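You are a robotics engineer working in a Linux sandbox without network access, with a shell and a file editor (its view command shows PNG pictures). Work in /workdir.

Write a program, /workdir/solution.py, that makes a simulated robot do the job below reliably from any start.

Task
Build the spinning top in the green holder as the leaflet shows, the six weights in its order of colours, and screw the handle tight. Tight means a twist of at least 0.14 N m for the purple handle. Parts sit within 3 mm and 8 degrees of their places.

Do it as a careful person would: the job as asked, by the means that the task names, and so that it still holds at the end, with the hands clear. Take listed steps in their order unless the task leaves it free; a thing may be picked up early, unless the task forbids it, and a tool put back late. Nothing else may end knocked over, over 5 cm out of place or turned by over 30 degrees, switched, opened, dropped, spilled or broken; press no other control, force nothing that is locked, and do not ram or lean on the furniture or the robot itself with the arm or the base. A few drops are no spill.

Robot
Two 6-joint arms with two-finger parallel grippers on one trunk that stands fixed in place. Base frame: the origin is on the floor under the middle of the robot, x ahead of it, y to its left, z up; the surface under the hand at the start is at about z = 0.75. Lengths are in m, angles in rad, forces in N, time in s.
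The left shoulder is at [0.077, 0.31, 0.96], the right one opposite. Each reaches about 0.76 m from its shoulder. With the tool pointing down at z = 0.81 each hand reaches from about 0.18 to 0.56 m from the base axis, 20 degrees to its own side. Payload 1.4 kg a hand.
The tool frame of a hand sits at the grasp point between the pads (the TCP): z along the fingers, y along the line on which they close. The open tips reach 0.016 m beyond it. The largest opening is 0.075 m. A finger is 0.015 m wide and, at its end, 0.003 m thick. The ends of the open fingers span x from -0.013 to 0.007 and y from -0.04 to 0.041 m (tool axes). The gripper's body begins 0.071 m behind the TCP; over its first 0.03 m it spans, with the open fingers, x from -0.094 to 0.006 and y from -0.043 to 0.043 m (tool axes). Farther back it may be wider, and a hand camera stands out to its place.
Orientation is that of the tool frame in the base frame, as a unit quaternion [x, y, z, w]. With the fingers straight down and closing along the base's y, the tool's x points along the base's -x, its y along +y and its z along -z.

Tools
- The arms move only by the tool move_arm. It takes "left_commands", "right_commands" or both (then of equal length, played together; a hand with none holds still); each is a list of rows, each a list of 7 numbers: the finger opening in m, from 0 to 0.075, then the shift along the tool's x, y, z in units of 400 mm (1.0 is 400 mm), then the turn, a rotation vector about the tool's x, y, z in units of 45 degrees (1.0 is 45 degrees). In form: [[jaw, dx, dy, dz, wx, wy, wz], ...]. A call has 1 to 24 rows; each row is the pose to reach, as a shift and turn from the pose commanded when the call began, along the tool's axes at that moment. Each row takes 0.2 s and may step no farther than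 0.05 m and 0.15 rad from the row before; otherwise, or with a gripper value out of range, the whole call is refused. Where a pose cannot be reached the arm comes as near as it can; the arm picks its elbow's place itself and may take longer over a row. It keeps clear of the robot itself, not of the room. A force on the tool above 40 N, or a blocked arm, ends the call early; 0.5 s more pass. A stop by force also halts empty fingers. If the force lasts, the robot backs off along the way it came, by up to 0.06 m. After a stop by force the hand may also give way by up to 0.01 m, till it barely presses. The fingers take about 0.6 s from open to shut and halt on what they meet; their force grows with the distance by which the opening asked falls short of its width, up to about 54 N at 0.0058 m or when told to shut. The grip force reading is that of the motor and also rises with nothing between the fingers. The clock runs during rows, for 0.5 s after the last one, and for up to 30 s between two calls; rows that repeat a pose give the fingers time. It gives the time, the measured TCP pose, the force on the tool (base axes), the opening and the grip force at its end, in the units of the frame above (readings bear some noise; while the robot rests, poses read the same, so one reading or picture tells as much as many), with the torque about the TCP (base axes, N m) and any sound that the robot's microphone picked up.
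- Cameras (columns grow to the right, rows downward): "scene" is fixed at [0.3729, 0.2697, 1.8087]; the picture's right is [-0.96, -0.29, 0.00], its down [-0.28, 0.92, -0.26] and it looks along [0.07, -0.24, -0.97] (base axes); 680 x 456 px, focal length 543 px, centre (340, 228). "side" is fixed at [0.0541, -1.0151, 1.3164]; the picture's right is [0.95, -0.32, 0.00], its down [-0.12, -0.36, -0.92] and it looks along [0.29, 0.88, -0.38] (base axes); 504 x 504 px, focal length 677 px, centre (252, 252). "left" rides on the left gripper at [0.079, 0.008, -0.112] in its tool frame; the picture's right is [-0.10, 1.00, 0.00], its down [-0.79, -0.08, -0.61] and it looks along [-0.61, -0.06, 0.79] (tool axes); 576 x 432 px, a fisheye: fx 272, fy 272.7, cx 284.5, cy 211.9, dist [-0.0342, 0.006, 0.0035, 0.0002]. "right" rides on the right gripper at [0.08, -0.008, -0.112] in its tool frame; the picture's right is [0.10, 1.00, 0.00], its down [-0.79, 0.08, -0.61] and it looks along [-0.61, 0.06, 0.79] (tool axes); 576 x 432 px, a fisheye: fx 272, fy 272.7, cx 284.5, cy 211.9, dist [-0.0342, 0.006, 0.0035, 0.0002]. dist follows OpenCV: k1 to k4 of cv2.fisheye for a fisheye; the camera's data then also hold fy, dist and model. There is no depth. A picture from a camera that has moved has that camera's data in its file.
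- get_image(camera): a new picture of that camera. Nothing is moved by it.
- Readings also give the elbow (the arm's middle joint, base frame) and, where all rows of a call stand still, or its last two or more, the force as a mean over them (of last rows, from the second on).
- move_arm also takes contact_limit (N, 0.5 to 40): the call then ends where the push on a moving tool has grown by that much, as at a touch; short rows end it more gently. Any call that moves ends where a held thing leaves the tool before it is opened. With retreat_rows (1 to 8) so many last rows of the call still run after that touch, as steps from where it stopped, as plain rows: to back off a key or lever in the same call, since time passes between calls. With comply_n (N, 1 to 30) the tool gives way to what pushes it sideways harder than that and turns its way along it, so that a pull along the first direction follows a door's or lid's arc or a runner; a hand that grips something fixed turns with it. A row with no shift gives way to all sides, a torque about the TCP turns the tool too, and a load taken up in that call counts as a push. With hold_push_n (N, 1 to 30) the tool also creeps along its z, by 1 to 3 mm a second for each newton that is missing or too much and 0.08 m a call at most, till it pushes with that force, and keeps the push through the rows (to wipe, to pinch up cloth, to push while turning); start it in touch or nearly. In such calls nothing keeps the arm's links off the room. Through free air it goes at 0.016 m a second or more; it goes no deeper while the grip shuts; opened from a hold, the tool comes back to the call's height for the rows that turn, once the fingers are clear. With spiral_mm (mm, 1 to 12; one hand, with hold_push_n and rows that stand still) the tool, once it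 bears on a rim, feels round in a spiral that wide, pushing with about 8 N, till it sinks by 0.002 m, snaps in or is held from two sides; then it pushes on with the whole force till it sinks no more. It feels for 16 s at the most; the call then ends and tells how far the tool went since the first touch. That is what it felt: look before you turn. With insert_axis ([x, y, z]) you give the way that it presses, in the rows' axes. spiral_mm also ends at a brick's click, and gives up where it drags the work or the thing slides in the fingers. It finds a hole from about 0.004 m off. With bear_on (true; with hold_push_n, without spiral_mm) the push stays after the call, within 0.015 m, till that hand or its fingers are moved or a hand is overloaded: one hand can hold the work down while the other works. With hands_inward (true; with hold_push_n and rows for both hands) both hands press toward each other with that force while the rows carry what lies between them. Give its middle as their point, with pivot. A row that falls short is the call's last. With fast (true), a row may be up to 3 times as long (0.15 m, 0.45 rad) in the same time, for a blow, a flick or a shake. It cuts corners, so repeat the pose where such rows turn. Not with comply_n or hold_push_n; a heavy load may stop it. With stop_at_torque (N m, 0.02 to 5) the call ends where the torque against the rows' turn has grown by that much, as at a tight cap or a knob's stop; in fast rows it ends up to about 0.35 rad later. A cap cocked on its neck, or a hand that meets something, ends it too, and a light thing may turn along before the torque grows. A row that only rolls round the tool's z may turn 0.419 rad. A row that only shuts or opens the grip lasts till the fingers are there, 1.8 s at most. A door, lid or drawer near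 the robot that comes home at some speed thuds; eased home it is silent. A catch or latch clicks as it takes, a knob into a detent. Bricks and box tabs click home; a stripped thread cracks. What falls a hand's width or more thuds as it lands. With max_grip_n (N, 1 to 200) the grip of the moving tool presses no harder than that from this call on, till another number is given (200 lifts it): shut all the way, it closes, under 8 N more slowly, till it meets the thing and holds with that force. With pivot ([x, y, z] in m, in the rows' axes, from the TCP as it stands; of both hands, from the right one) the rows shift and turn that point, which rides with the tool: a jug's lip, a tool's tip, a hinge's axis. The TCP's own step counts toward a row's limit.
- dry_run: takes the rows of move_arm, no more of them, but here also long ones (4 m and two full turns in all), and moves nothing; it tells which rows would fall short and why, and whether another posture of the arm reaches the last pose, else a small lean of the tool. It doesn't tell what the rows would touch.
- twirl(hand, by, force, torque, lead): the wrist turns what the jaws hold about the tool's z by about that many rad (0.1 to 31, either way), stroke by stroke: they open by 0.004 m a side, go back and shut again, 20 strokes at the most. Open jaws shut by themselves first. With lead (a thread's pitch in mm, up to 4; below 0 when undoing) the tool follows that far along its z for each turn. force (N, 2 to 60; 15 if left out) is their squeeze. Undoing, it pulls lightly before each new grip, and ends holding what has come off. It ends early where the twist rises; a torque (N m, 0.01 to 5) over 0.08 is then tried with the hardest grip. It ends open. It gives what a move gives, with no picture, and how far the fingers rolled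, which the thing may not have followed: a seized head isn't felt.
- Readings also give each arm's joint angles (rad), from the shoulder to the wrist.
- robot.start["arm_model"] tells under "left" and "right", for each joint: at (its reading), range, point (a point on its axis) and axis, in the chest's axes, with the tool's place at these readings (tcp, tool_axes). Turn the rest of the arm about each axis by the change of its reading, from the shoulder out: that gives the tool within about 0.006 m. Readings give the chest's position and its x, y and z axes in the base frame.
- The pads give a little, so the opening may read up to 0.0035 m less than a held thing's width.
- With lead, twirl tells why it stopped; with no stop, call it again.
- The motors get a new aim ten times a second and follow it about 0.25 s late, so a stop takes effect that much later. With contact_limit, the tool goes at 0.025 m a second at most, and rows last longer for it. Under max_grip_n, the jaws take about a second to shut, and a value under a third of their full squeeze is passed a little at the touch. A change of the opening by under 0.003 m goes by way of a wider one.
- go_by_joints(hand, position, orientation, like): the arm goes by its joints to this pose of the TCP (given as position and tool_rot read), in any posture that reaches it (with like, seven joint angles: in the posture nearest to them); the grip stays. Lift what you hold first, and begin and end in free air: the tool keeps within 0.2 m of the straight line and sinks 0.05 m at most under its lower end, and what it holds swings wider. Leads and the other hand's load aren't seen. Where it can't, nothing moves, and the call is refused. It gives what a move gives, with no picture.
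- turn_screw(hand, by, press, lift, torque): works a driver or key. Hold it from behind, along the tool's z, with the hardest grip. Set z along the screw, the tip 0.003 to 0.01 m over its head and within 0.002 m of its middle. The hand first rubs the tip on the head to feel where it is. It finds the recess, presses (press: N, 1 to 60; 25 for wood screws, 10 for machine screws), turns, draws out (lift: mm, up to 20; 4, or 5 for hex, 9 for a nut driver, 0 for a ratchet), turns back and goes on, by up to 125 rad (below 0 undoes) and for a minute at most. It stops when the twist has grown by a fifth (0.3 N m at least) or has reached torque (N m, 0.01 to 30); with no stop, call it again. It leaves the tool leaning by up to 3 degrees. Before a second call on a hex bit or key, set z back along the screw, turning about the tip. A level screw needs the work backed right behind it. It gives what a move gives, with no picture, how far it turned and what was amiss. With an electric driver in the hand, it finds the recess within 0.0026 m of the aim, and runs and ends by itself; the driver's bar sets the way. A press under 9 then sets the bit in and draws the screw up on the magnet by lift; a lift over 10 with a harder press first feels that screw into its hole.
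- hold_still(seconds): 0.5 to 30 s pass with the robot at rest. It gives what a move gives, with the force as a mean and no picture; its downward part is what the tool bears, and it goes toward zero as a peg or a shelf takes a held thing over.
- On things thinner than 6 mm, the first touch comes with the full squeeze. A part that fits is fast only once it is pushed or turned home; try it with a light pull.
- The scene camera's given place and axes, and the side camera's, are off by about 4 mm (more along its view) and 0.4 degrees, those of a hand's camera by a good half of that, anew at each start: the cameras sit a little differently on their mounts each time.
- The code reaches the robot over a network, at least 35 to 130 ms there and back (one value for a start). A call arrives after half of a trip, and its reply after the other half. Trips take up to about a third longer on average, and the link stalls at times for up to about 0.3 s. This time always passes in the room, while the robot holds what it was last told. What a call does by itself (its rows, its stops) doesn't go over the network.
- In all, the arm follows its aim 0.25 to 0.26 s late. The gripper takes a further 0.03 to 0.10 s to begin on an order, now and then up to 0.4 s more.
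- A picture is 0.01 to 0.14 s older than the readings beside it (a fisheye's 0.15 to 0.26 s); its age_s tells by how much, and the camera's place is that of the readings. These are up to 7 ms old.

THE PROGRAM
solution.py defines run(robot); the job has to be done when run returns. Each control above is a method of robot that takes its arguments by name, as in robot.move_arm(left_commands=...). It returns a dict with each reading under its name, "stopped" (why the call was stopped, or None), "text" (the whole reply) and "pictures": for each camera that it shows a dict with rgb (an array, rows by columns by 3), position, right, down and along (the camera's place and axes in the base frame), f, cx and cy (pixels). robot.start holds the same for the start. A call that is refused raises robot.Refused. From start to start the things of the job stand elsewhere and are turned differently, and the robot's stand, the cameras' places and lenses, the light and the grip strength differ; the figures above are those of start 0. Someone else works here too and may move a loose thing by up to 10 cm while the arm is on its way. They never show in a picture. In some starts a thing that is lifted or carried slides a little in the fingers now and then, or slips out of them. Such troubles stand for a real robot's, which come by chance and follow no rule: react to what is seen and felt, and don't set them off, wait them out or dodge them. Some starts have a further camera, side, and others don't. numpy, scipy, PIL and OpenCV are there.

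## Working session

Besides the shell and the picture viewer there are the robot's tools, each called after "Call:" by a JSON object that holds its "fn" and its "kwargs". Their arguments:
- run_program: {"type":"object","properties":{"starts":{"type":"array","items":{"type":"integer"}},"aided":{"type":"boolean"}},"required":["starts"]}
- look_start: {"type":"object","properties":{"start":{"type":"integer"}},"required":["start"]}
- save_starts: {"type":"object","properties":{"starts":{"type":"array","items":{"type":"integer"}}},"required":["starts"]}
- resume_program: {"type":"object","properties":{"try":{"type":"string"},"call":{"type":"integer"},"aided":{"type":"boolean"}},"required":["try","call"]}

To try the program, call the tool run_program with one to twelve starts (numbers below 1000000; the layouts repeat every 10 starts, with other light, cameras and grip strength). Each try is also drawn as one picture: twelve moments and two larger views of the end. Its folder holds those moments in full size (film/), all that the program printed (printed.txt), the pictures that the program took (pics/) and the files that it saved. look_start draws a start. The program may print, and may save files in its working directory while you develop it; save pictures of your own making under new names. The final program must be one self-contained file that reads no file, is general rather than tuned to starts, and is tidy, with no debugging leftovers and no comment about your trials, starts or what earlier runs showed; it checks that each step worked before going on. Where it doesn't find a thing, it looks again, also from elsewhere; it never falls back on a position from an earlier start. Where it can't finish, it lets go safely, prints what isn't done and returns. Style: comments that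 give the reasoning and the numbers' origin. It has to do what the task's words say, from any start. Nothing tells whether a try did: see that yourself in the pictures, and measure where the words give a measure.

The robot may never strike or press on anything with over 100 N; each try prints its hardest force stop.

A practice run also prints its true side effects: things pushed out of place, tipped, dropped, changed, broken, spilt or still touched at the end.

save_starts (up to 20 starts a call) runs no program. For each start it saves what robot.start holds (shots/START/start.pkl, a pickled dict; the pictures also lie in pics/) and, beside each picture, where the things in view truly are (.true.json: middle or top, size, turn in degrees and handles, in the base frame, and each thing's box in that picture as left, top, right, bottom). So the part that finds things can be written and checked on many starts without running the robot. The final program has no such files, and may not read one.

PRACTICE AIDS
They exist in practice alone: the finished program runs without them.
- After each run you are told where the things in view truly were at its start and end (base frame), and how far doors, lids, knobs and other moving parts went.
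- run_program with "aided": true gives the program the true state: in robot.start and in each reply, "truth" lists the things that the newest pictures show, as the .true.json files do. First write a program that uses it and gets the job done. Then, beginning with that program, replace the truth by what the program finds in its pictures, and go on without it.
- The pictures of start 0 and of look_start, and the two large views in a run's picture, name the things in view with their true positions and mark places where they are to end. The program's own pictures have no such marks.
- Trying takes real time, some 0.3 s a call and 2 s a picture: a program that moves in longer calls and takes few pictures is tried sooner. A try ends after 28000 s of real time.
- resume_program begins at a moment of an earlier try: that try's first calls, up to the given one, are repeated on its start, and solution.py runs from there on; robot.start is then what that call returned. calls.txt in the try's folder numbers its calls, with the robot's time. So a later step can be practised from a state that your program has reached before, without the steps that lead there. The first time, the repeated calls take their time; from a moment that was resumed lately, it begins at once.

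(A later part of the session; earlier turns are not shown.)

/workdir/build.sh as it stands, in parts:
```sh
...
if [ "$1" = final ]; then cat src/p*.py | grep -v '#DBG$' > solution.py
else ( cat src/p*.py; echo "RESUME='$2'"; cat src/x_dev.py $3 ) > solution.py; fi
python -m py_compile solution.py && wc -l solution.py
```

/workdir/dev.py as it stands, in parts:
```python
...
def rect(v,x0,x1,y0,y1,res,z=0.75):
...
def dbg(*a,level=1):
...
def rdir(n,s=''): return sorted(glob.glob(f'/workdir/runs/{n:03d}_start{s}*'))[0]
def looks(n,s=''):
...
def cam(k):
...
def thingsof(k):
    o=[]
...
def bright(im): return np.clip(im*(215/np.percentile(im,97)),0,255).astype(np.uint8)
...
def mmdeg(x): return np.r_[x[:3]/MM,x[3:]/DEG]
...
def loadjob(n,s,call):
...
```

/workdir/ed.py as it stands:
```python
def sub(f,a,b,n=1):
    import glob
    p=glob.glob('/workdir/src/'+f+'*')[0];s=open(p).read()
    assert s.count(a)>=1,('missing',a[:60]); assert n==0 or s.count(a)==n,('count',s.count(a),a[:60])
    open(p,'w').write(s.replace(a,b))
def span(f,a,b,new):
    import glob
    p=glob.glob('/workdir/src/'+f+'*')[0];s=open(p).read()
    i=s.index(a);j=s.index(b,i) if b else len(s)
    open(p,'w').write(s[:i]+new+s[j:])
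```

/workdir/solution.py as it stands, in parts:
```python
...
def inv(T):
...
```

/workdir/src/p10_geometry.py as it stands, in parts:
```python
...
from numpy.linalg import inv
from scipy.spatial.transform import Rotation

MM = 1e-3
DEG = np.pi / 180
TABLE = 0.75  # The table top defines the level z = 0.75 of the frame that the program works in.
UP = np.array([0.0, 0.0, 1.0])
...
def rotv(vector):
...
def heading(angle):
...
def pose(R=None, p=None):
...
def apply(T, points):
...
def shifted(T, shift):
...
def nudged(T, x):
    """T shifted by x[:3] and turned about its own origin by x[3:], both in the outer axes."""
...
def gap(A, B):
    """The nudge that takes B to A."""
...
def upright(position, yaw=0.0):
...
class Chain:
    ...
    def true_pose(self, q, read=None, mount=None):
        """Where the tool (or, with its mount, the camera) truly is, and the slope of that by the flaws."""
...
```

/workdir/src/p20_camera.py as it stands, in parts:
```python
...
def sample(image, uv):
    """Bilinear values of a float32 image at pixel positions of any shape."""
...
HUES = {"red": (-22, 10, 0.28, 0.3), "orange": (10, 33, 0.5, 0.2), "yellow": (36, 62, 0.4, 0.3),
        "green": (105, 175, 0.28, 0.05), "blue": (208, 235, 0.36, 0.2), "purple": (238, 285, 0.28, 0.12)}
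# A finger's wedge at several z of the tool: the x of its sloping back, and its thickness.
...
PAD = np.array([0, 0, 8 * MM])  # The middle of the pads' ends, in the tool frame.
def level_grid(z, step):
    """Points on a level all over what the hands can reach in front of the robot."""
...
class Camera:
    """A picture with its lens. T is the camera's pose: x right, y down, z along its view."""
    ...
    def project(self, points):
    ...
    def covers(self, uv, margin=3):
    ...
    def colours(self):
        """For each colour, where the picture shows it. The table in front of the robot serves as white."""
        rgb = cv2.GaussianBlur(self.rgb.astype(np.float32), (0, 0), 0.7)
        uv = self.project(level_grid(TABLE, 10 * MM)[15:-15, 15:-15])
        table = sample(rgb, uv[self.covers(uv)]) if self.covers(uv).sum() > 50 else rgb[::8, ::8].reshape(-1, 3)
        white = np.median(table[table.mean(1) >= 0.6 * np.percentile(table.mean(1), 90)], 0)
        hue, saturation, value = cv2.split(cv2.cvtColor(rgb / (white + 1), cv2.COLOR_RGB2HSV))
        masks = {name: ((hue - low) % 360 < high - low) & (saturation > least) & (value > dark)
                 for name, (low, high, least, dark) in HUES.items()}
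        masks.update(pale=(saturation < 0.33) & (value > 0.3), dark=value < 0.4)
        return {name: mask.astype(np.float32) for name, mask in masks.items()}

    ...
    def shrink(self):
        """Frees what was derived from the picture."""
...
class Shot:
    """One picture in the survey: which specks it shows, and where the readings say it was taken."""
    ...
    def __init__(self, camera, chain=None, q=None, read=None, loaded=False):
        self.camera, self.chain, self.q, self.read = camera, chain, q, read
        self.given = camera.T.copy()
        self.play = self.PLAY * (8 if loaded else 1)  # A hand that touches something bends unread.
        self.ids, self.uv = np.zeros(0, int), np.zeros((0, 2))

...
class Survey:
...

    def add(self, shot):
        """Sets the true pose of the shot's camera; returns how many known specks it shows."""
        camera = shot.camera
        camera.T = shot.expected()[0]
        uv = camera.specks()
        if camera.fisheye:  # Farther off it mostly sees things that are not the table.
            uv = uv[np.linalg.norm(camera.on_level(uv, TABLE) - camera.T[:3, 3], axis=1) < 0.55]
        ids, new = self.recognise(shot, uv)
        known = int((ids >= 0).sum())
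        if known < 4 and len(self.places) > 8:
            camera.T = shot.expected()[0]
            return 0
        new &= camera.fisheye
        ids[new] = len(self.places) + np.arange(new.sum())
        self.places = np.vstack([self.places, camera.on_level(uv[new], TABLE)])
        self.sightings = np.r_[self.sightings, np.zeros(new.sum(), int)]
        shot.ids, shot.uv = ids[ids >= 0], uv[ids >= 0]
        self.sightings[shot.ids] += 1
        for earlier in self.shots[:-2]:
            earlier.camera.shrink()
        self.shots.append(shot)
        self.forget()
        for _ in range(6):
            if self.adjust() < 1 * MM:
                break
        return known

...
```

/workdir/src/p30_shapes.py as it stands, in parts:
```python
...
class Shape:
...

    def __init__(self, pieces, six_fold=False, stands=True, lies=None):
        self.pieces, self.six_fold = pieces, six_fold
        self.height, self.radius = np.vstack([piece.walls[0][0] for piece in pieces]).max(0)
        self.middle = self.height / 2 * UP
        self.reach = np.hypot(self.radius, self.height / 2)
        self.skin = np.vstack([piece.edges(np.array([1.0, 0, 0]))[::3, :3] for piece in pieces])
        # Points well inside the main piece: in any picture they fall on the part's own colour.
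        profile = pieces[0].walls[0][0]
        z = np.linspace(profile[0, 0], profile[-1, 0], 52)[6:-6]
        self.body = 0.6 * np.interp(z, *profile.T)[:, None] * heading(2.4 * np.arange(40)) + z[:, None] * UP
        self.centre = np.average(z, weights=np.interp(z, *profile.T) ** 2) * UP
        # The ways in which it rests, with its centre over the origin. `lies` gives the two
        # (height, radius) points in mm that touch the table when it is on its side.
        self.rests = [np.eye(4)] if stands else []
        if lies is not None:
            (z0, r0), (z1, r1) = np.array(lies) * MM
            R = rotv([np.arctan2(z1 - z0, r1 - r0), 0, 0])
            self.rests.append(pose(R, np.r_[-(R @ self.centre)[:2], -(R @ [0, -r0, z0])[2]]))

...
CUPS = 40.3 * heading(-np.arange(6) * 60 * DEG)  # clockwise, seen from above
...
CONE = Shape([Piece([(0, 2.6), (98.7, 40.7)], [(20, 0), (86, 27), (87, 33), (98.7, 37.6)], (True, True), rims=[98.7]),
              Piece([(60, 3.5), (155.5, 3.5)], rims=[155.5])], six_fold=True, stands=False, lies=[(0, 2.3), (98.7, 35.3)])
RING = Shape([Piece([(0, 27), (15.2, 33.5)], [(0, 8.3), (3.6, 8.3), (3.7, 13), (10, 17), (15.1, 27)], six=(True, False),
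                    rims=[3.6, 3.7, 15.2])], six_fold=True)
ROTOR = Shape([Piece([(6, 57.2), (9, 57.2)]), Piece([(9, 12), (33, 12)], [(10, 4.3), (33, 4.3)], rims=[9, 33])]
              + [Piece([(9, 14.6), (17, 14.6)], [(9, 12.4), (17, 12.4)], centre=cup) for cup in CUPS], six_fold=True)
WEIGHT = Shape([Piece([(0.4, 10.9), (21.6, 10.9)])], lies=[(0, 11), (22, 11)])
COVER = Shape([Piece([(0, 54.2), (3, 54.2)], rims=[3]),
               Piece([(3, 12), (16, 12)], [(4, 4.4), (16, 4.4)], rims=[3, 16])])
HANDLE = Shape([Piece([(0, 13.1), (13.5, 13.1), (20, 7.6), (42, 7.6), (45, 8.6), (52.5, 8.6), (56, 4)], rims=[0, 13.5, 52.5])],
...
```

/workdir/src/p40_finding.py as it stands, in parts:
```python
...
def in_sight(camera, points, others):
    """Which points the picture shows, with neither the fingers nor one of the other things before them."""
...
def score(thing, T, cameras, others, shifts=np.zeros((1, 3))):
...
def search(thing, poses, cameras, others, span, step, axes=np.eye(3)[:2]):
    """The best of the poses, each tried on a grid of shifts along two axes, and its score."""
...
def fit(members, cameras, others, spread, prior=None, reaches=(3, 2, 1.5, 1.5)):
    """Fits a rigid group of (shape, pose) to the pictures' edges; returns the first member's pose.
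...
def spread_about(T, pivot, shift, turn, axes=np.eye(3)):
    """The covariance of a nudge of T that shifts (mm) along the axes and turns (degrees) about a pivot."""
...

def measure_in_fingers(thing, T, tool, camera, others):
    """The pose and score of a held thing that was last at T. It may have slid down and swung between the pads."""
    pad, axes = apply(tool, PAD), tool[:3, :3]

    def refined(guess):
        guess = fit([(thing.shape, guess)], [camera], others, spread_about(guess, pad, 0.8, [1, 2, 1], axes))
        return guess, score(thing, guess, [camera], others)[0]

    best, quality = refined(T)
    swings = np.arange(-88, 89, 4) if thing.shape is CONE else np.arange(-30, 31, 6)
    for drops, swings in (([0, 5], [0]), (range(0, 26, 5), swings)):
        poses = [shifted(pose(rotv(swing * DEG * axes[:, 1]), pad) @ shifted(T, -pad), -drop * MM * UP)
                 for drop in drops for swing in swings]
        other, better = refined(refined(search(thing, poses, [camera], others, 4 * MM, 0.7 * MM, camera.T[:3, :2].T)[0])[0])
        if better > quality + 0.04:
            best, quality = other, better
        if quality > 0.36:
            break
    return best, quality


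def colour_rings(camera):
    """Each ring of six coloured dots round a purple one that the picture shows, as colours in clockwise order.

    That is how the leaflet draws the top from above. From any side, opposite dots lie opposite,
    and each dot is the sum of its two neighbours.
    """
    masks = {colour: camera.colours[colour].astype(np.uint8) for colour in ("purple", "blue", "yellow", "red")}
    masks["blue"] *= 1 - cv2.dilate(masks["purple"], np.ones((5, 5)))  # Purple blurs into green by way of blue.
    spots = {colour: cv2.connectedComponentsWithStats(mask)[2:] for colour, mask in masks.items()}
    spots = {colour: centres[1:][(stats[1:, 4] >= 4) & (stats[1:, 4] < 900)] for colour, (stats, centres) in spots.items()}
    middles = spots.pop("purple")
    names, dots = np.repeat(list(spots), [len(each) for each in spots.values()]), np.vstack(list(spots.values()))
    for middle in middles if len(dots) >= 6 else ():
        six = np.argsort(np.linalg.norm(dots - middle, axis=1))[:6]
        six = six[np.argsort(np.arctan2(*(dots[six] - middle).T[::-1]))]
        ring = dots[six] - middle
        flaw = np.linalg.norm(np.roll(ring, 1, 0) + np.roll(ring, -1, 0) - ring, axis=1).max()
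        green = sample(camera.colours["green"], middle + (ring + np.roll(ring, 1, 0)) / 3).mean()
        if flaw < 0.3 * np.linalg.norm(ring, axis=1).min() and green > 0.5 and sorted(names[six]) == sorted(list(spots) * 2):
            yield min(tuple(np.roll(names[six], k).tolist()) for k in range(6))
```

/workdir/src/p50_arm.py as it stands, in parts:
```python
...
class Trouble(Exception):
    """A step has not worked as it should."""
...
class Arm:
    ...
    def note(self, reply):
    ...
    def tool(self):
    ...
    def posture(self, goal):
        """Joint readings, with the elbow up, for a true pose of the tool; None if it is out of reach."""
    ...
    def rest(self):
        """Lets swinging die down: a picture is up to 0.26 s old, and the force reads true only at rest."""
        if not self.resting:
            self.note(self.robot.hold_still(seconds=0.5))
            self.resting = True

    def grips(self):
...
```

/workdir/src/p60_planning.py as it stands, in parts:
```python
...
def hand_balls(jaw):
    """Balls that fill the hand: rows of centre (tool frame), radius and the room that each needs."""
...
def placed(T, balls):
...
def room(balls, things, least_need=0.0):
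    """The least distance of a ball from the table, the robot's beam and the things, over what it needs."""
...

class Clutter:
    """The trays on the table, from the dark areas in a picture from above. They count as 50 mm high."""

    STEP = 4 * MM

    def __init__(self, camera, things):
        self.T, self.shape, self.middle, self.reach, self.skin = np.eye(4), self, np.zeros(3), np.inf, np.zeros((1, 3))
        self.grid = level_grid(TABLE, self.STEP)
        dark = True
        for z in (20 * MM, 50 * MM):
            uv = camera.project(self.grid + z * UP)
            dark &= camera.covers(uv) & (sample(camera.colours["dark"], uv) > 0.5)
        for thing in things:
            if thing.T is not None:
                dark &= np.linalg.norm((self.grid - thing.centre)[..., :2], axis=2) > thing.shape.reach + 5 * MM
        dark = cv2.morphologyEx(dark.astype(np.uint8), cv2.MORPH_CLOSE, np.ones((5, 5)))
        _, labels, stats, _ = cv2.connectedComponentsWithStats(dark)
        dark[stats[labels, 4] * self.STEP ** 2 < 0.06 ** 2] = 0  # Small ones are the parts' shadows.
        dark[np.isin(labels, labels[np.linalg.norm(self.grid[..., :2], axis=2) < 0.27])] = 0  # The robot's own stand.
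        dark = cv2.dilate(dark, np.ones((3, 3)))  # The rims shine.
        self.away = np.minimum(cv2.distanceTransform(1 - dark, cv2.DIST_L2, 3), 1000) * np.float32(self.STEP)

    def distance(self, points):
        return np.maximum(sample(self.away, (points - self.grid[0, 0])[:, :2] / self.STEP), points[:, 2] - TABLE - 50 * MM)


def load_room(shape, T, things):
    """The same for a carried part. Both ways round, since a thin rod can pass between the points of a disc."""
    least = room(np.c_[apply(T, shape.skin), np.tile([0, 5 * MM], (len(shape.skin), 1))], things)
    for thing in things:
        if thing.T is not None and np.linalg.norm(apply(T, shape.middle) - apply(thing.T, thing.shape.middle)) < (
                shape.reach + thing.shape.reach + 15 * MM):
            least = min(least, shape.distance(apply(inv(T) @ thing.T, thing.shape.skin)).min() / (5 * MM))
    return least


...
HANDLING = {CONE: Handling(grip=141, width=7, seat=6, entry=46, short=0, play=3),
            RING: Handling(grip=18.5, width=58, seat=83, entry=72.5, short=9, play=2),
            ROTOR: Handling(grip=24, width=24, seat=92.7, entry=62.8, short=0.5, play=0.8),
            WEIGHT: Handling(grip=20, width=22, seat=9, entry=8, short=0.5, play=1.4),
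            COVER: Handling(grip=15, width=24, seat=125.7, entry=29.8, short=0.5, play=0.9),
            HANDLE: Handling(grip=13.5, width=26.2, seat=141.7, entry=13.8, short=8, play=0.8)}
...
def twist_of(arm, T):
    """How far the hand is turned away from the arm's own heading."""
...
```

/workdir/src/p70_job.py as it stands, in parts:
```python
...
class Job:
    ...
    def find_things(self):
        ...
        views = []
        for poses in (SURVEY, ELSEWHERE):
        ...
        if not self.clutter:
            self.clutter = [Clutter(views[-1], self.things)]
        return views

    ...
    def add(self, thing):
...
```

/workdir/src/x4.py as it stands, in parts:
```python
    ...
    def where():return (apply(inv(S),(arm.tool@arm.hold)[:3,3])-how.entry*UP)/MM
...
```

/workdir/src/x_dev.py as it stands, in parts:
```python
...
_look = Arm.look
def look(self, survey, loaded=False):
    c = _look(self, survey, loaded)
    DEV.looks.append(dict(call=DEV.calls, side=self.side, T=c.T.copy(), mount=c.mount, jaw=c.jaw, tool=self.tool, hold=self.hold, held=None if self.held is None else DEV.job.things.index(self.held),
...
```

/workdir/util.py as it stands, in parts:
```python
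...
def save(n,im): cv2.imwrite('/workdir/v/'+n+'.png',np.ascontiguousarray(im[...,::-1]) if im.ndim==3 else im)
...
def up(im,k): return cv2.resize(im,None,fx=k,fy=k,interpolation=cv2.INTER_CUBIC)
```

```bash
cd /workdir
cat > d1.py <<'E'
from dev import *
for s,cp,c in((10,144,159),(18,326,341)):
    K,L=looks(18,s);job=loadjob(18,s,cp);k=K[c];arm=job.arms[k.side=='right'];th=thingsof(k);t=th[k.held];o=[x for x in th if x is not t]
    T,q=measure_in_fingers(t,t.T,k.tool,cam(k),o)
    seat=job.seat(job.things[k.held])
    for hold in (k.hold,inv(k.tool)@T):
        grip=inv(hold);print(np.round(apply(grip,PAD)/MM,1))
        for turn in range(-60,61,20):
            op=seat@upright([0,0,0],turn*DEG-twist_of(arm,seat@grip))
            print('  ',turn,[(round(float(room(placed(shifted(op@grip,r*UP),hand_balls(.03)),o)),1),None if (q:=arm.posture(shifted(op@grip,r*UP))) is None else np.round(q,2).tolist()) for r in (.0005,.018)])
E
python d1.py
```

```text
[ 0.  -0.1 18.2]
   -60 [(0.5, [0.38, 0.7, 1.35, 0.73, 0.8, -1.05]), (2.7, [0.38, 0.68, 1.31, 0.79, 0.8, -1.05])]
   -40 [(-0.0, [0.41, 0.54, 1.65, 0.33, 0.98, -0.62]), (0.0, [0.41, 0.52, 1.61, 0.39, 0.98, -0.62])]
   -20 [(-0.8, [0.48, 0.46, 1.81, 0.11, 1.24, -0.27]), (1.8, [0.48, 0.43, 1.77, 0.17, 1.24, -0.27])]
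   0 [(0.9, [0.55, 0.43, 1.86, 0.04, 1.54, 0.04]), (2.7, [0.55, 0.4, 1.82, 0.11, 1.54, 0.04])]
   20 [(-0.0, [0.63, 0.46, 1.8, 0.12, 1.83, 0.35]), (1.8, [0.63, 0.43, 1.77, 0.18, 1.83, 0.35])]
   40 [(0.9, [0.69, 0.55, 1.64, 0.35, 2.09, 0.71]), (1.1, [0.69, 0.52, 1.6, 0.41, 2.09, 0.71])]
   60 [(0.2, [0.73, 0.71, 1.34, 0.75, 2.26, 1.14]), (1.9, [0.73, 0.69, 1.3, 0.81, 2.26, 1.14])]
[-1.1 -0.3 17.7]
   -60 [(-0.0, [0.37, 0.69, 1.38, 0.7, 0.78, -1.05]), (2.3, [0.37, 0.67, 1.34, 0.77, 0.78, -1.05])]
   -40 [(-0.0, [0.41, 0.53, 1.68, 0.29, 0.97, -0.61]), (0.0, [0.41, 0.51, 1.64, 0.36, 0.97, -0.61])]
   -20 [(-0.7, [0.48, 0.45, 1.84, 0.07, 1.23, -0.26]), (1.4, [0.48, 0.42, 1.8, 0.13, 1.23, -0.26])]
   0 [(-0.0, [0.56, 0.43, 1.88, 0.0, 1.54, 0.04]), (2.8, [0.56, 0.4, 1.85, 0.06, 1.54, 0.04])]
   20 [(-0.3, [0.63, 0.46, 1.83, 0.08, 1.84, 0.35]), (1.4, [0.63, 0.43, 1.79, 0.14, 1.84, 0.35])]
   40 [(-0.0, [0.7, 0.54, 1.66, 0.32, 2.11, 0.7]), (1.0, [0.7, 0.52, 1.62, 0.38, 2.11, 0.7])]
   60 [(-0.0, [0.73, 0.71, 1.35, 0.74, 2.28, 1.14]), (2.2, [0.73, 0.69, 1.3, 0.8, 2.28, 1.14])]
[ 0.1  0.2 19.8]
   -60 [(3.0, [0.9, 1.08, 0.53, 1.37, 1.92, 0.99]), (3.0, None)]
   -40 [(2.8, [0.89, 0.93, 0.83, 1.11, 1.82, 0.63]), (3.0, [0.89, 0.94, 0.74, 1.19, 1.82, 0.63])]
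   -20 [(3.0, [0.87, 0.86, 0.96, 0.97, 1.69, 0.28]), (3.0, [0.87, 0.87, 0.88, 1.04, 1.69, 0.28])]
   0 [(2.2, [0.85, 0.84, 1.0, 0.93, 1.54, -0.06]), (3.0, [0.85, 0.84, 0.93, 1.0, 1.54, -0.06])]
   20 [(0.8, [0.83, 0.86, 0.96, 0.97, 1.39, -0.4]), (3.0, [0.83, 0.87, 0.88, 1.04, 1.39, -0.4])]
   40 [(1.4, [0.81, 0.93, 0.83, 1.11, 1.26, -0.75]), (3.0, [0.81, 0.95, 0.73, 1.19, 1.26, -0.75])]
   60 [(2.2, [0.8, 1.09, 0.52, 1.39, 1.17, -1.13]), (3.0, None)]
[-1.6  0.7 17.3]
   -60 [(0.2, [0.9, 1.05, 0.59, 1.32, 1.92, 0.99]), (3.0, None)]
   -40 [(0.2, [0.89, 0.91, 0.87, 1.08, 1.82, 0.63]), (3.0, [0.89, 0.92, 0.78, 1.15, 1.82, 0.63])]
   -20 [(0.2, [0.87, 0.85, 0.99, 0.94, 1.69, 0.28]), (3.0, [0.87, 0.85, 0.92, 1.01, 1.68, 0.28])]
   0 [(0.2, [0.85, 0.83, 1.03, 0.9, 1.53, -0.06]), (3.0, [0.85, 0.83, 0.96, 0.97, 1.53, -0.06])]
   20 [(0.2, [0.83, 0.85, 0.99, 0.95, 1.39, -0.4]), (2.9, [0.82, 0.85, 0.92, 1.02, 1.38, -0.4])]
   40 [(0.2, [0.81, 0.92, 0.85, 1.1, 1.26, -0.76]), (2.9, [0.81, 0.93, 0.77, 1.18, 1.26, -0.76])]
   60 [(0.2, [0.79, 1.08, 0.55, 1.37, 1.16, -1.13]), (3.0, None)]
```

```bash
cd /workdir && python - <<'E'
from ed import *
span('p60','class Clutter:','def load_room','''class Clutter:
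    """The dark trays and crates on the table: the space through which no picture sees anything light."""

    STEP = 8 * MM

    def __init__(self, cameras, things):
        self.T, self.shape, self.middle, self.reach, self.skin = np.eye(4), self, np.zeros(3), np.inf, np.zeros((1, 3))
        grid = np.stack([level_grid(TABLE + z, self.STEP) for z in np.arange(1, 24) * self.STEP], 2)
        self.corner, points = grid[0, 0, 0], grid.reshape(-1, 3)
        filled, views = np.arange(len(points)), np.zeros(len(points))
        for camera in cameras:
            uv = camera.project(points[filled])
            light = camera.covers(uv) & (sample(cv2.dilate(camera.colours["dark"], np.ones((4, 4))), uv) < 0.5)
            filled = filled[~light]
            views[filled] += in_sight(camera, points[filled], [])
        filled = filled[views[filled] >= 2]
        for thing in things:
            if thing.T is not None:
                filled = filled[thing.shape.distance(apply(inv(thing.T), points[filled])) > 10 * MM]
        labels = ndimage.label(np.isin(np.arange(len(points)), filled).reshape(grid.shape[:3]))[0]
        # Only what stands on the table with some 50 by 50 mm counts.
        standing = np.nonzero(np.bincount(labels[..., 1].ravel())[1:] > 40)[0] + 1
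        solid = np.logical_or.accumulate(np.isin(labels, standing)[..., ::-1], 2)[..., ::-1]
        solid[..., -1] = False
        self.away = ndimage.distance_transform_edt(~solid) * self.STEP if solid.any() else np.ones(solid.shape)

    def distance(self, points):
        at = (points - self.corner) / self.STEP
        beyond = np.linalg.norm(at - np.clip(at, 0, np.array(self.away.shape) - 1), axis=1)
        return ndimage.map_coordinates(self.away, at.T, order=1, mode="nearest") + (beyond - 0.3) * self.STEP


''')
sub('p10','from scipy.spatial','from scipy import ndimage\nfrom scipy.spatial')
sub('p70','Clutter(views[-1], self.things)','Clutter(views, self.things)')
E
cat >> dev.py <<'E'
def surveyviews(n,s):
    K,L=looks(n,s);cp=min(int(f.split('cp')[-1][:-4]) for f in glob.glob(rdir(n,s)+'/cp*.pkl'));job=loadjob(n,s,cp)
    F=[K[c].file for c in K if c<=cp]+sorted(glob.glob(rdir(n,s)+'/pics/*_scene.png'))[1:2]
    V=[sh.camera for sh in job.survey.shots];assert len(V)==len(F),(len(V),len(F))
    for v,f in zip(V,F): v.rgb=cv2.imread(f)[...,::-1].copy();v.shrink()
    return job,V
E
cat > d1.py <<'E'
from dev import *
ims=[]
for s in (10,12,17,18):
    job,V=surveyviews(18,s);t0=time.time();C=Clutter(V,job.things);print(time.time()-t0)
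    H=(C.away==0).sum(2)*8
    im=bright(rect(V[-1],.12,.84,-.46,.5,.002,.78));h=cv2.resize(H[::-1,::-1].astype(np.uint8),im.shape[1::-1],interpolation=0)
    col=cv2.applyColorMap((h*1.38).astype(np.uint8),cv2.COLORMAP_JET)[...,::-1];im[h>0]=(im[h>0]*.4+col[h>0]*.6)
    print([np.percentile(x[x>0],[10,50,90]) for x in (H[:,:70],H[:,85:]) if x.any()])
    ims.append(up(im,1.5))
save('a',grid(ims,2))
E
python d1.py
```

```text
0.783684253692627
[array([ 56., 120., 168.]), array([ 48. ,  72. , 130.4])]
0.723731279373169
[array([ 40., 128., 168.]), array([ 64.,  84., 128.])]
0.7401292324066162
[array([ 56., 120., 168.]), array([ 56.,  72., 128.])]
0.6806795597076416
[array([ 72., 136., 176.]), array([ 40.,  72., 104.])]
```

View /workdir/v/a.png

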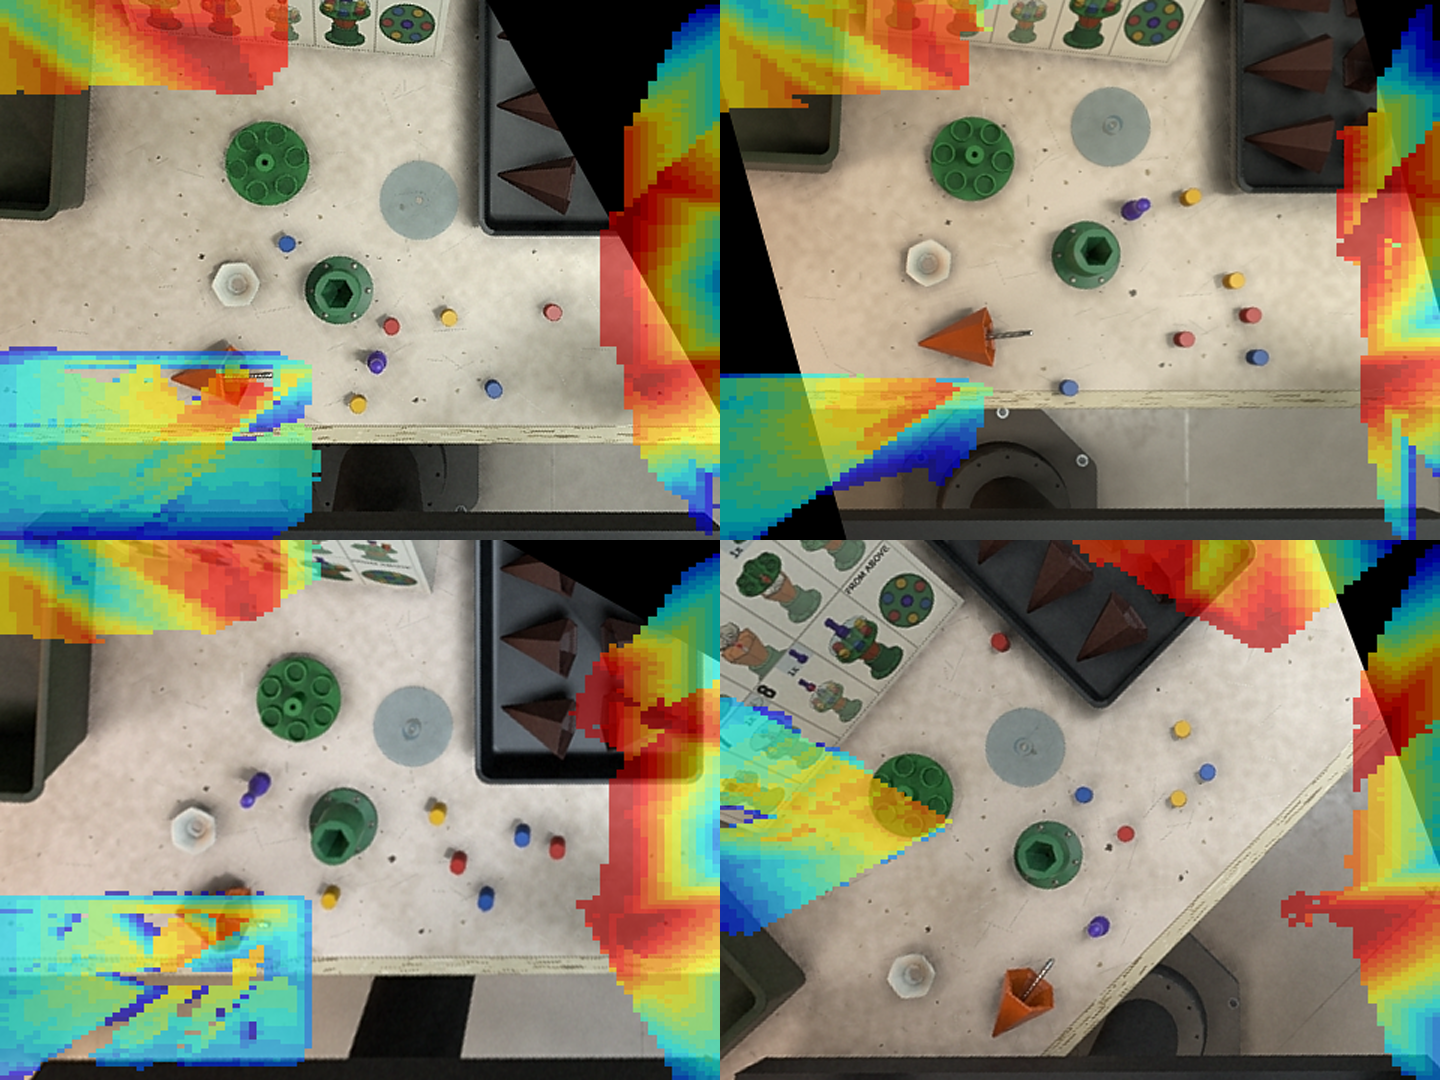

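```bash
cd /workdir && sed -i 's/H\[::-1,::-1\]/H.T[::-1,::-1]/; s/up(im,1.5)/im/' d1.py && python d1.py >/dev/null
```

```text
(no output)
```

View /workdir/v/a.png

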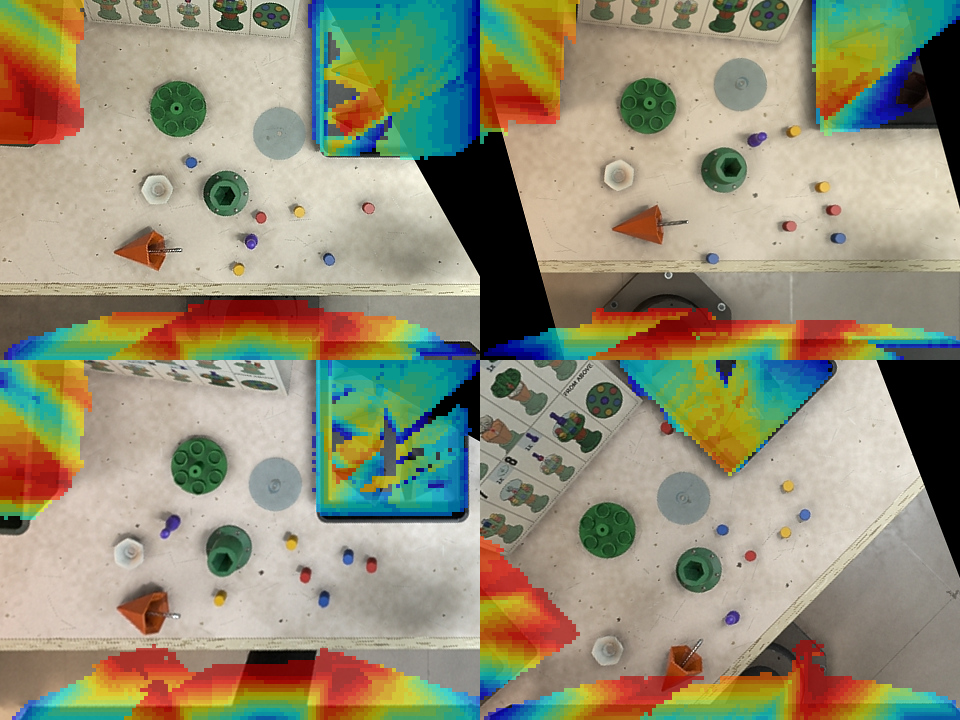

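```bash
cd /workdir && python - <<'E'
from ed import *
span('p60','class Clutter:','    def distance(self, points):\n        at =','''class Clutter:
    """The dark trays and crates on the table: the space through which no picture sees anything light."""

    STEP = 8 * MM

    def __init__(self, cameras, things):
        self.T, self.shape, self.middle, self.reach, self.skin = np.eye(4), self, np.zeros(3), np.inf, np.zeros((1, 3))
        grid = np.stack([level_grid(TABLE + z, self.STEP) for z in np.arange(1, 24) * self.STEP], 2)
        self.corner, points = grid[0, 0, 0], grid.reshape(-1, 3)
        # Nearer than this, all pictures look toward the robot's own dark stand.
        filled = np.nonzero((points[:, 0] > 0.22) & (np.hypot(points[:, 0], points[:, 1]) > 0.3))[0]
        views, olive = np.zeros((2, len(points)))
        for camera in cameras:
            uv = camera.project(points[filled])
            dark = ~camera.covers(uv) | (sample(cv2.dilate(camera.colours["dark"], np.ones((3, 3))), uv) > 0.5)
            filled = filled[dark]
            shown = in_sight(camera, points[filled], [])
            views[filled] += shown
            olive[filled] += shown * sample(camera.colours["olive"], uv[dark])
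        # That space reaches higher than the things: the olive crate is 130 mm high, the black tray 50 mm.
        filled = filled[((views >= 2) & (points[:, 2] < TABLE + np.where(olive > 0.3 * views, 0.14, 0.05)))[filled]]
        for thing in things:
            if thing.T is not None:
                filled = filled[thing.shape.distance(apply(inv(thing.T), points[filled])) > 10 * MM]
        labels = ndimage.label(np.isin(np.arange(len(points)), filled).reshape(grid.shape[:3]))[0]
        standing = np.nonzero(np.bincount(labels[..., 1].ravel())[1:] * self.STEP ** 2 > 0.06 ** 2)[0] + 1
        solid = np.logical_or.accumulate(np.isin(labels, standing)[..., ::-1], 2)[..., ::-1]
        self.away = ndimage.distance_transform_edt(~solid) * self.STEP if solid.any() else np.ones(solid.shape)

''')
sub('p20','"purple": (238, 285, 0.28, 0.12)}','"purple": (238, 285, 0.28, 0.12),\n        "olive": (60, 150, 0.12, 0.02)}')
sub('p20','dark=value < 0.4','dark=value < 0.5')
E
python d1.py
```

```text
0.7260036468505859
[array([ 40.,  48., 136.]), array([ 48.,  48., 128.])]
0.6759932041168213
[array([ 48.,  48., 136.]), array([ 48.,  48., 128.])]
0.6879277229309082
[array([ 48.,  48., 136.]), array([ 48.,  48., 128.])]
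0.5784049034118652
[array([ 48., 136., 136.]), array([48., 48., 48.])]
```

View /workdir/v/a.png

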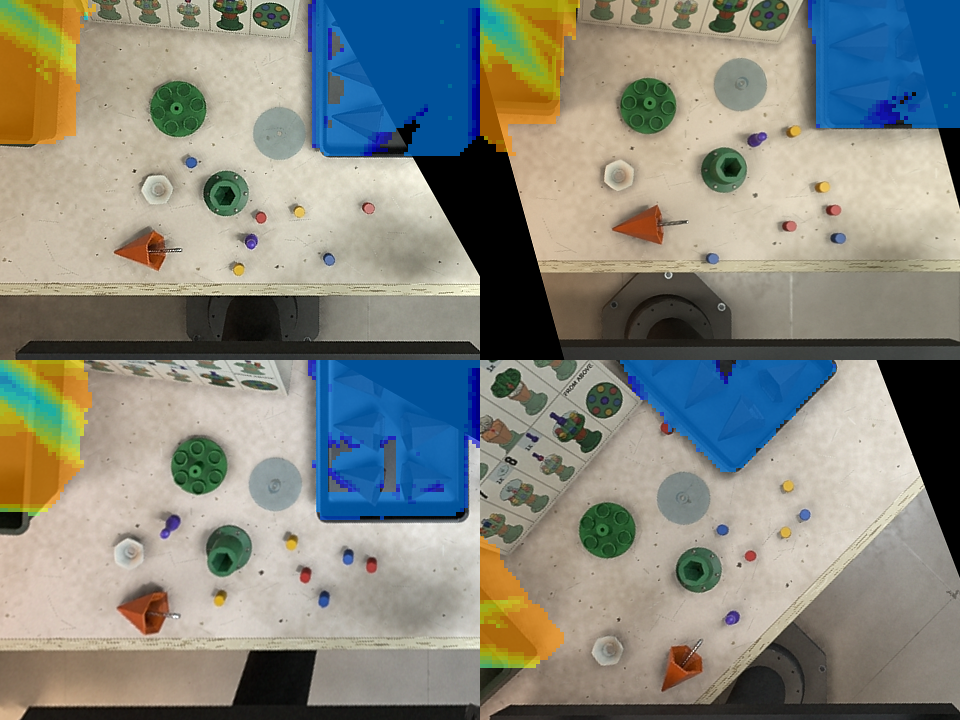

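```bash
cd /workdir && python - <<'E'
from ed import *
sub('p60','points[filled])) > 10 * MM]','points[filled])) > 16 * MM]')
# survey
span('p20','        known = int((ids >= 0).sum())','        new &= camera.fisheye','''        known = int((ids >= 0).sum())
        if known < shot.least:  # So few may match by chance.
            known, ids[:] = 0, -1
            if not pioneer:
                return 0
''')
sub('p20','''    def add(self, shot):
        """Sets the true pose of the shot's camera; returns how many known specks it shows."""
''','''    def add(self, shot, pioneer=False):
        """Sets the true pose of the shot's camera; returns how many known specks it shows.

        A picture that shows none is left out, unless it is to break new ground as a pioneer.
        """
''')
sub('p20','''        self.play = self.PLAY * (8 if loaded else 1)  # A hand that touches something bends unread.
''','''        # A hand that touches something bends unread, and then it takes more specks to tell its pose.
        self.play, self.least = (6 * self.PLAY, 7) if loaded else (self.PLAY, 4)
''')
span('p50','    def look(self, survey',None,'''    def look(self, survey):
        """A picture from the hand's camera, with its true pose."""
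        before = None
        for last in (False, False, True):
            self.rest()
            camera = Camera(self.robot.get_image(camera=self.side)["pictures"][self.side])
            if self.mount is None:
                self.mount = inv(self.read) @ camera.T
            free, loaded = (Shot(camera, self.chain, self.q, camera.T @ inv(self.mount), touching) for touching in (False, True))
            camera.known = survey.add(free)
            if camera.known:
                break
            # The arm may have twitched just then. If a second picture shows the same, it has not.
            grey = camera.rgb.mean(2)[:camera.h // 2]
            if last or (before is not None and np.hypot(*cv2.phaseCorrelate(before, grey)[0]) < 1.5):
                camera.known = survey.add(loaded) or survey.add(free, pioneer=True)
                break
            before, self.resting = grey, False
        camera.mount, camera.jaw = nudged(self.mount, self.chain.flaw[16:]), self.width
        self.extra = gap(camera.T @ inv(camera.mount), self.chain.true_pose(self.q, self.read)[0])
        dbg("   look", self.side, camera.known, self.extra[:3] / MM, self.extra[3:] / DEG, self.force, level=2 if np.linalg.norm(self.extra[:3]) < 2.5 * MM else 1)  #DBG
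        return camera


''')
sub('p50','''            self.note(self.robot.hold_still(seconds=0.5))
            self.resting = True
''','''            reply = self.robot.hold_still(seconds=0.5)
            self.note(reply)
            if reply["stopped"]:
                self.aim = self.read.copy()
                raise Trouble(reply["stopped"])
            self.resting = True
''')
span('p40','def measure_in_fingers','def colour_rings','''def measure_in_fingers(thing, T, tool, camera, others):
    """The pose and score of a held thing that was last at T. It may have slid down and swung between the pads.

    Blur makes a small part look smaller, and so farther off. That is why it is taken to have kept its
    distance and its swing, unless a slip explains the picture clearly better.
    """
    pad, across = apply(tool, PAD), tool[:3, 1]
    axes = np.c_[np.cross(across, UP), across, UP]

    def refined(poses, shift, turn):
        guess, _ = search(thing, poses, [camera], others, 3 * MM, 0.6 * MM, axes.T[1:])
        guess = fit([(thing.shape, guess)], [camera], others, spread_about(guess, pad, shift, turn, axes), reaches=(3, 3, 2, 1.5, 1.5))
        return guess, score(thing, guess, [camera], others)[0]

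    def slipped(drops, swings):
        return [shifted(pose(rotv(swing * DEG * across), pad) @ shifted(T, -pad), -drop * MM * UP) for drop in drops for swing in swings]

    best, quality = refined(slipped(range(-6, 25, 6), [0]), [0.12, 1, 1], [0.3, 0.15, 1.5])
    if quality < 0.8 * thing.shape.usual:
        swings = range(-88, 89, 4) if thing.shape is CONE else range(-36, 37, 6)
        other, better = refined(slipped(range(-6, 25, 6), swings), [0.5, 1, 1], [1, 2, 2])
        if better > 1.15 * quality:
            return other, better
    return best, quality


def measure_at_seat(thing, seat, entry, cameras, others):
    """The pose and score of a thing that should be at its seat, but may be caught tilted or up to `entry` above it."""
    shape, centre = thing.shape, apply(seat, thing.shape.centre)

    def refined(T, shift, turn):
        T = fit([(shape, T)], cameras, others, spread_about(T, apply(T, shape.centre), shift, turn), reaches=(4, 3, 2, 1.5))
        return T, score(thing, T, cameras, others)[0]

    best, quality = refined(search(thing, [seat], cameras, others, 1.5 * MM, 0.5 * MM, np.outer([1, 0], cameras[0].T[:3, 0]))[0],
                            [0.4, 0.4, 0.4], [0.4, 0.4, 3])
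    most = min(36 * DEG, 12 * MM / shape.radius)
    tilts = [np.zeros(3)] + [share * most * heading(turn * DEG) for share in (1 / 3, 2 / 3, 1) for turn in range(0, 360, 30)]
    poses = [shifted(pose(rotv(tilt), centre) @ shifted(seat, -centre), (0.5 * shape.radius * np.linalg.norm(tilt)) * UP) for tilt in tilts]
    poses += [shifted(seat, rise * UP) for rise in np.arange(3 * MM, entry + 2 * MM, 1.5 * MM)]
    other, better = refined(search(thing, poses, cameras, others, 4 * MM, 0.8 * MM)[0], 0.5, 1.5)
    return (other, better) if better > 1.2 * quality else (best, quality)


''')
sub('p30','def __init__(self, pieces, six_fold=False, stands=True, lies=None):\n        self.pieces, self.six_fold = pieces, six_fold\n',
 'def __init__(self, pieces, six_fold=False, stands=True, lies=None, usual=0.6):\n        self.pieces, self.six_fold = pieces, six_fold\n        self.usual = usual  # The share of its edges that a picture of it in the fingers usually shows.\n')
sub('p30','rims=[3.6, 3.7, 15.2])], six_fold=True)','rims=[3.6, 3.7, 15.2])], six_fold=True, usual=0.4)')
sub('p30','for cup in CUPS], six_fold=True)','for cup in CUPS],\n              six_fold=True, usual=0.45)')
sub('p30','rims=[3, 16])])','rims=[3, 16])], usual=0.5)')
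s=open('src/x_dev.py').read().replace('def look(self, survey, loaded=False):\n    c = _look(self, survey, loaded)','def look(self, survey):\n    c = _look(self, survey)');open('src/x_dev.py','w').write(s)
E
cat > d1.py <<'E'
from dev import *
import re
for s in (12,17,18):
    K,L=looks(18,s);ks=list(K);txt=open(rdir(18,s)+'/full.txt').read()
    for m in re.finditer(r'^(\d+) (NOT )?SEATED (\w+ \w+)',txt,re.M):
        c=int(m[1])
        if c>400 or c not in K: continue
        k=K[c];th=thingsof(k);i=[K[d].held for d in ks if d<c and K[d].held is not None][-1];t=th[i]
        if t.T is None or t.name!=m[3]: continue
        for x in th:
            if x.T is not None: x.T=pose(Rotation.from_matrix(x.T[:3,:3]).as_matrix(),x.T[:3,3])
        t0=time.time();T,q=measure_at_seat(t,t.T,HANDLING[t.shape].entry,[cam(k)],[x for x in th if x is not t])
        tr=min([x for x in k.truth if x['name']==t.name],key=lambda x:np.linalg.norm(x['centre']-t.centre))
        print(s,c,t.name,'%.2f'%q,np.round(mmdeg(gap(T,t.T)),1),tr['tilt'],'%.1f'%(time.time()-t0))
E
python d1.py; ls runs/018_start12/pics | sed -n '60,64p'
```

```text
12 92 orange cone 0.60 [ 0.8  1.2  0.1  0.3 -0.1  0.2] 0 0.6
12 134 white ring 0.62 [ 0.   0.2  0.5 -0.5 -0.7 -0. ] 0 0.4
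12 168 green rotor 0.50 [-0.1 -0.4  1.3 -0.2 -0.4 -0.1] 0 1.9
12 196 blue weight 0.65 [-0.1  0.1 -0.2 -0.1 -0.  -0. ] 1 0.2
12 226 yellow weight 0.72 [ 0.5 -1.3 -1.   0.2 -0.1 -0.1] 1 0.2
12 310 red weight 0.62 [  2.2   0.8   5.4  17.1 -30.9  -0.2] 29 0.2
12 338 blue weight 0.57 [  2.    1.1   5.4  18.7 -30.    0.4] 30 0.2
12 366 yellow weight 0.73 [-1.  -1.  -1.3  0.3 -0.2 -0.1] 1 0.2
12 397 red weight 0.59 [ 0.1  1.2 -0.5 -0.1 -0.1  0. ] 0 0.2
17 69 orange cone 0.68 [ 0.6  1.  -0.1  0.3 -0.2  0.5] 0 0.7
17 103 white ring 0.64 [ 0.1 -0.2  0.5 -0.3 -0.5 -0.8] 0 0.4
17 135 green rotor 0.51 [ 0.1 -0.8  1.2 -0.4 -0.5 -0.2] 0 1.9
17 164 blue weight 0.58 [ 0.1  0.7 -0.4 -0.1 -0.   0. ] 0 0.2
17 195 yellow weight 0.73 [-0.7 -0.2 -0.6  0.2 -0.3 -0.2] 0 0.2
17 225 red weight 0.60 [-0.9 -1.  -1.4 -0.  -0.   0.1] 1 0.2
17 262 blue weight 0.75 [-0.7 -0.5 -0.8  0.3 -0.2 -0.1] 1 0.2
17 291 yellow weight 0.54 [-0.1  0.5 -0.6  0.  -0.2 -0.1] 1 0.2
17 354 red weight 0.65 [ 0.3 -1.4 -0.9  0.3 -0.2  0.1] 0 0.2
17 383 clear cover 0.40 [ 0.2  0.   0.5  0.1 -0.6 -0.3] 0 0.4
18 92 orange cone 0.54 [ 0.1  1.2  0.6  0.2  0.3 -0.1] 0 0.6
18 183 white ring 0.64 [ 0.3 -0.2  0.4 -0.2 -0.2  0.1] 0 0.4
18 219 green rotor 0.54 [ 0.5  0.1  0.8 -0.1  0.2  0.2] 0 2.0
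18 250 blue weight 0.54 [-0.1 -0.2 -0.1  0.   0.1 -0. ] 1 0.3
18 281 yellow weight 0.65 [-0.6 -0.6 -0.9  0.3 -0.3 -0.4] 1 0.2
18 326 red weight 0.61 [-0.2  0.  -0.5  0.3  0.3  0.2] 1 0.2
108_left.png
112_left.json
112_left.png
115_left.json
115_left.png
```

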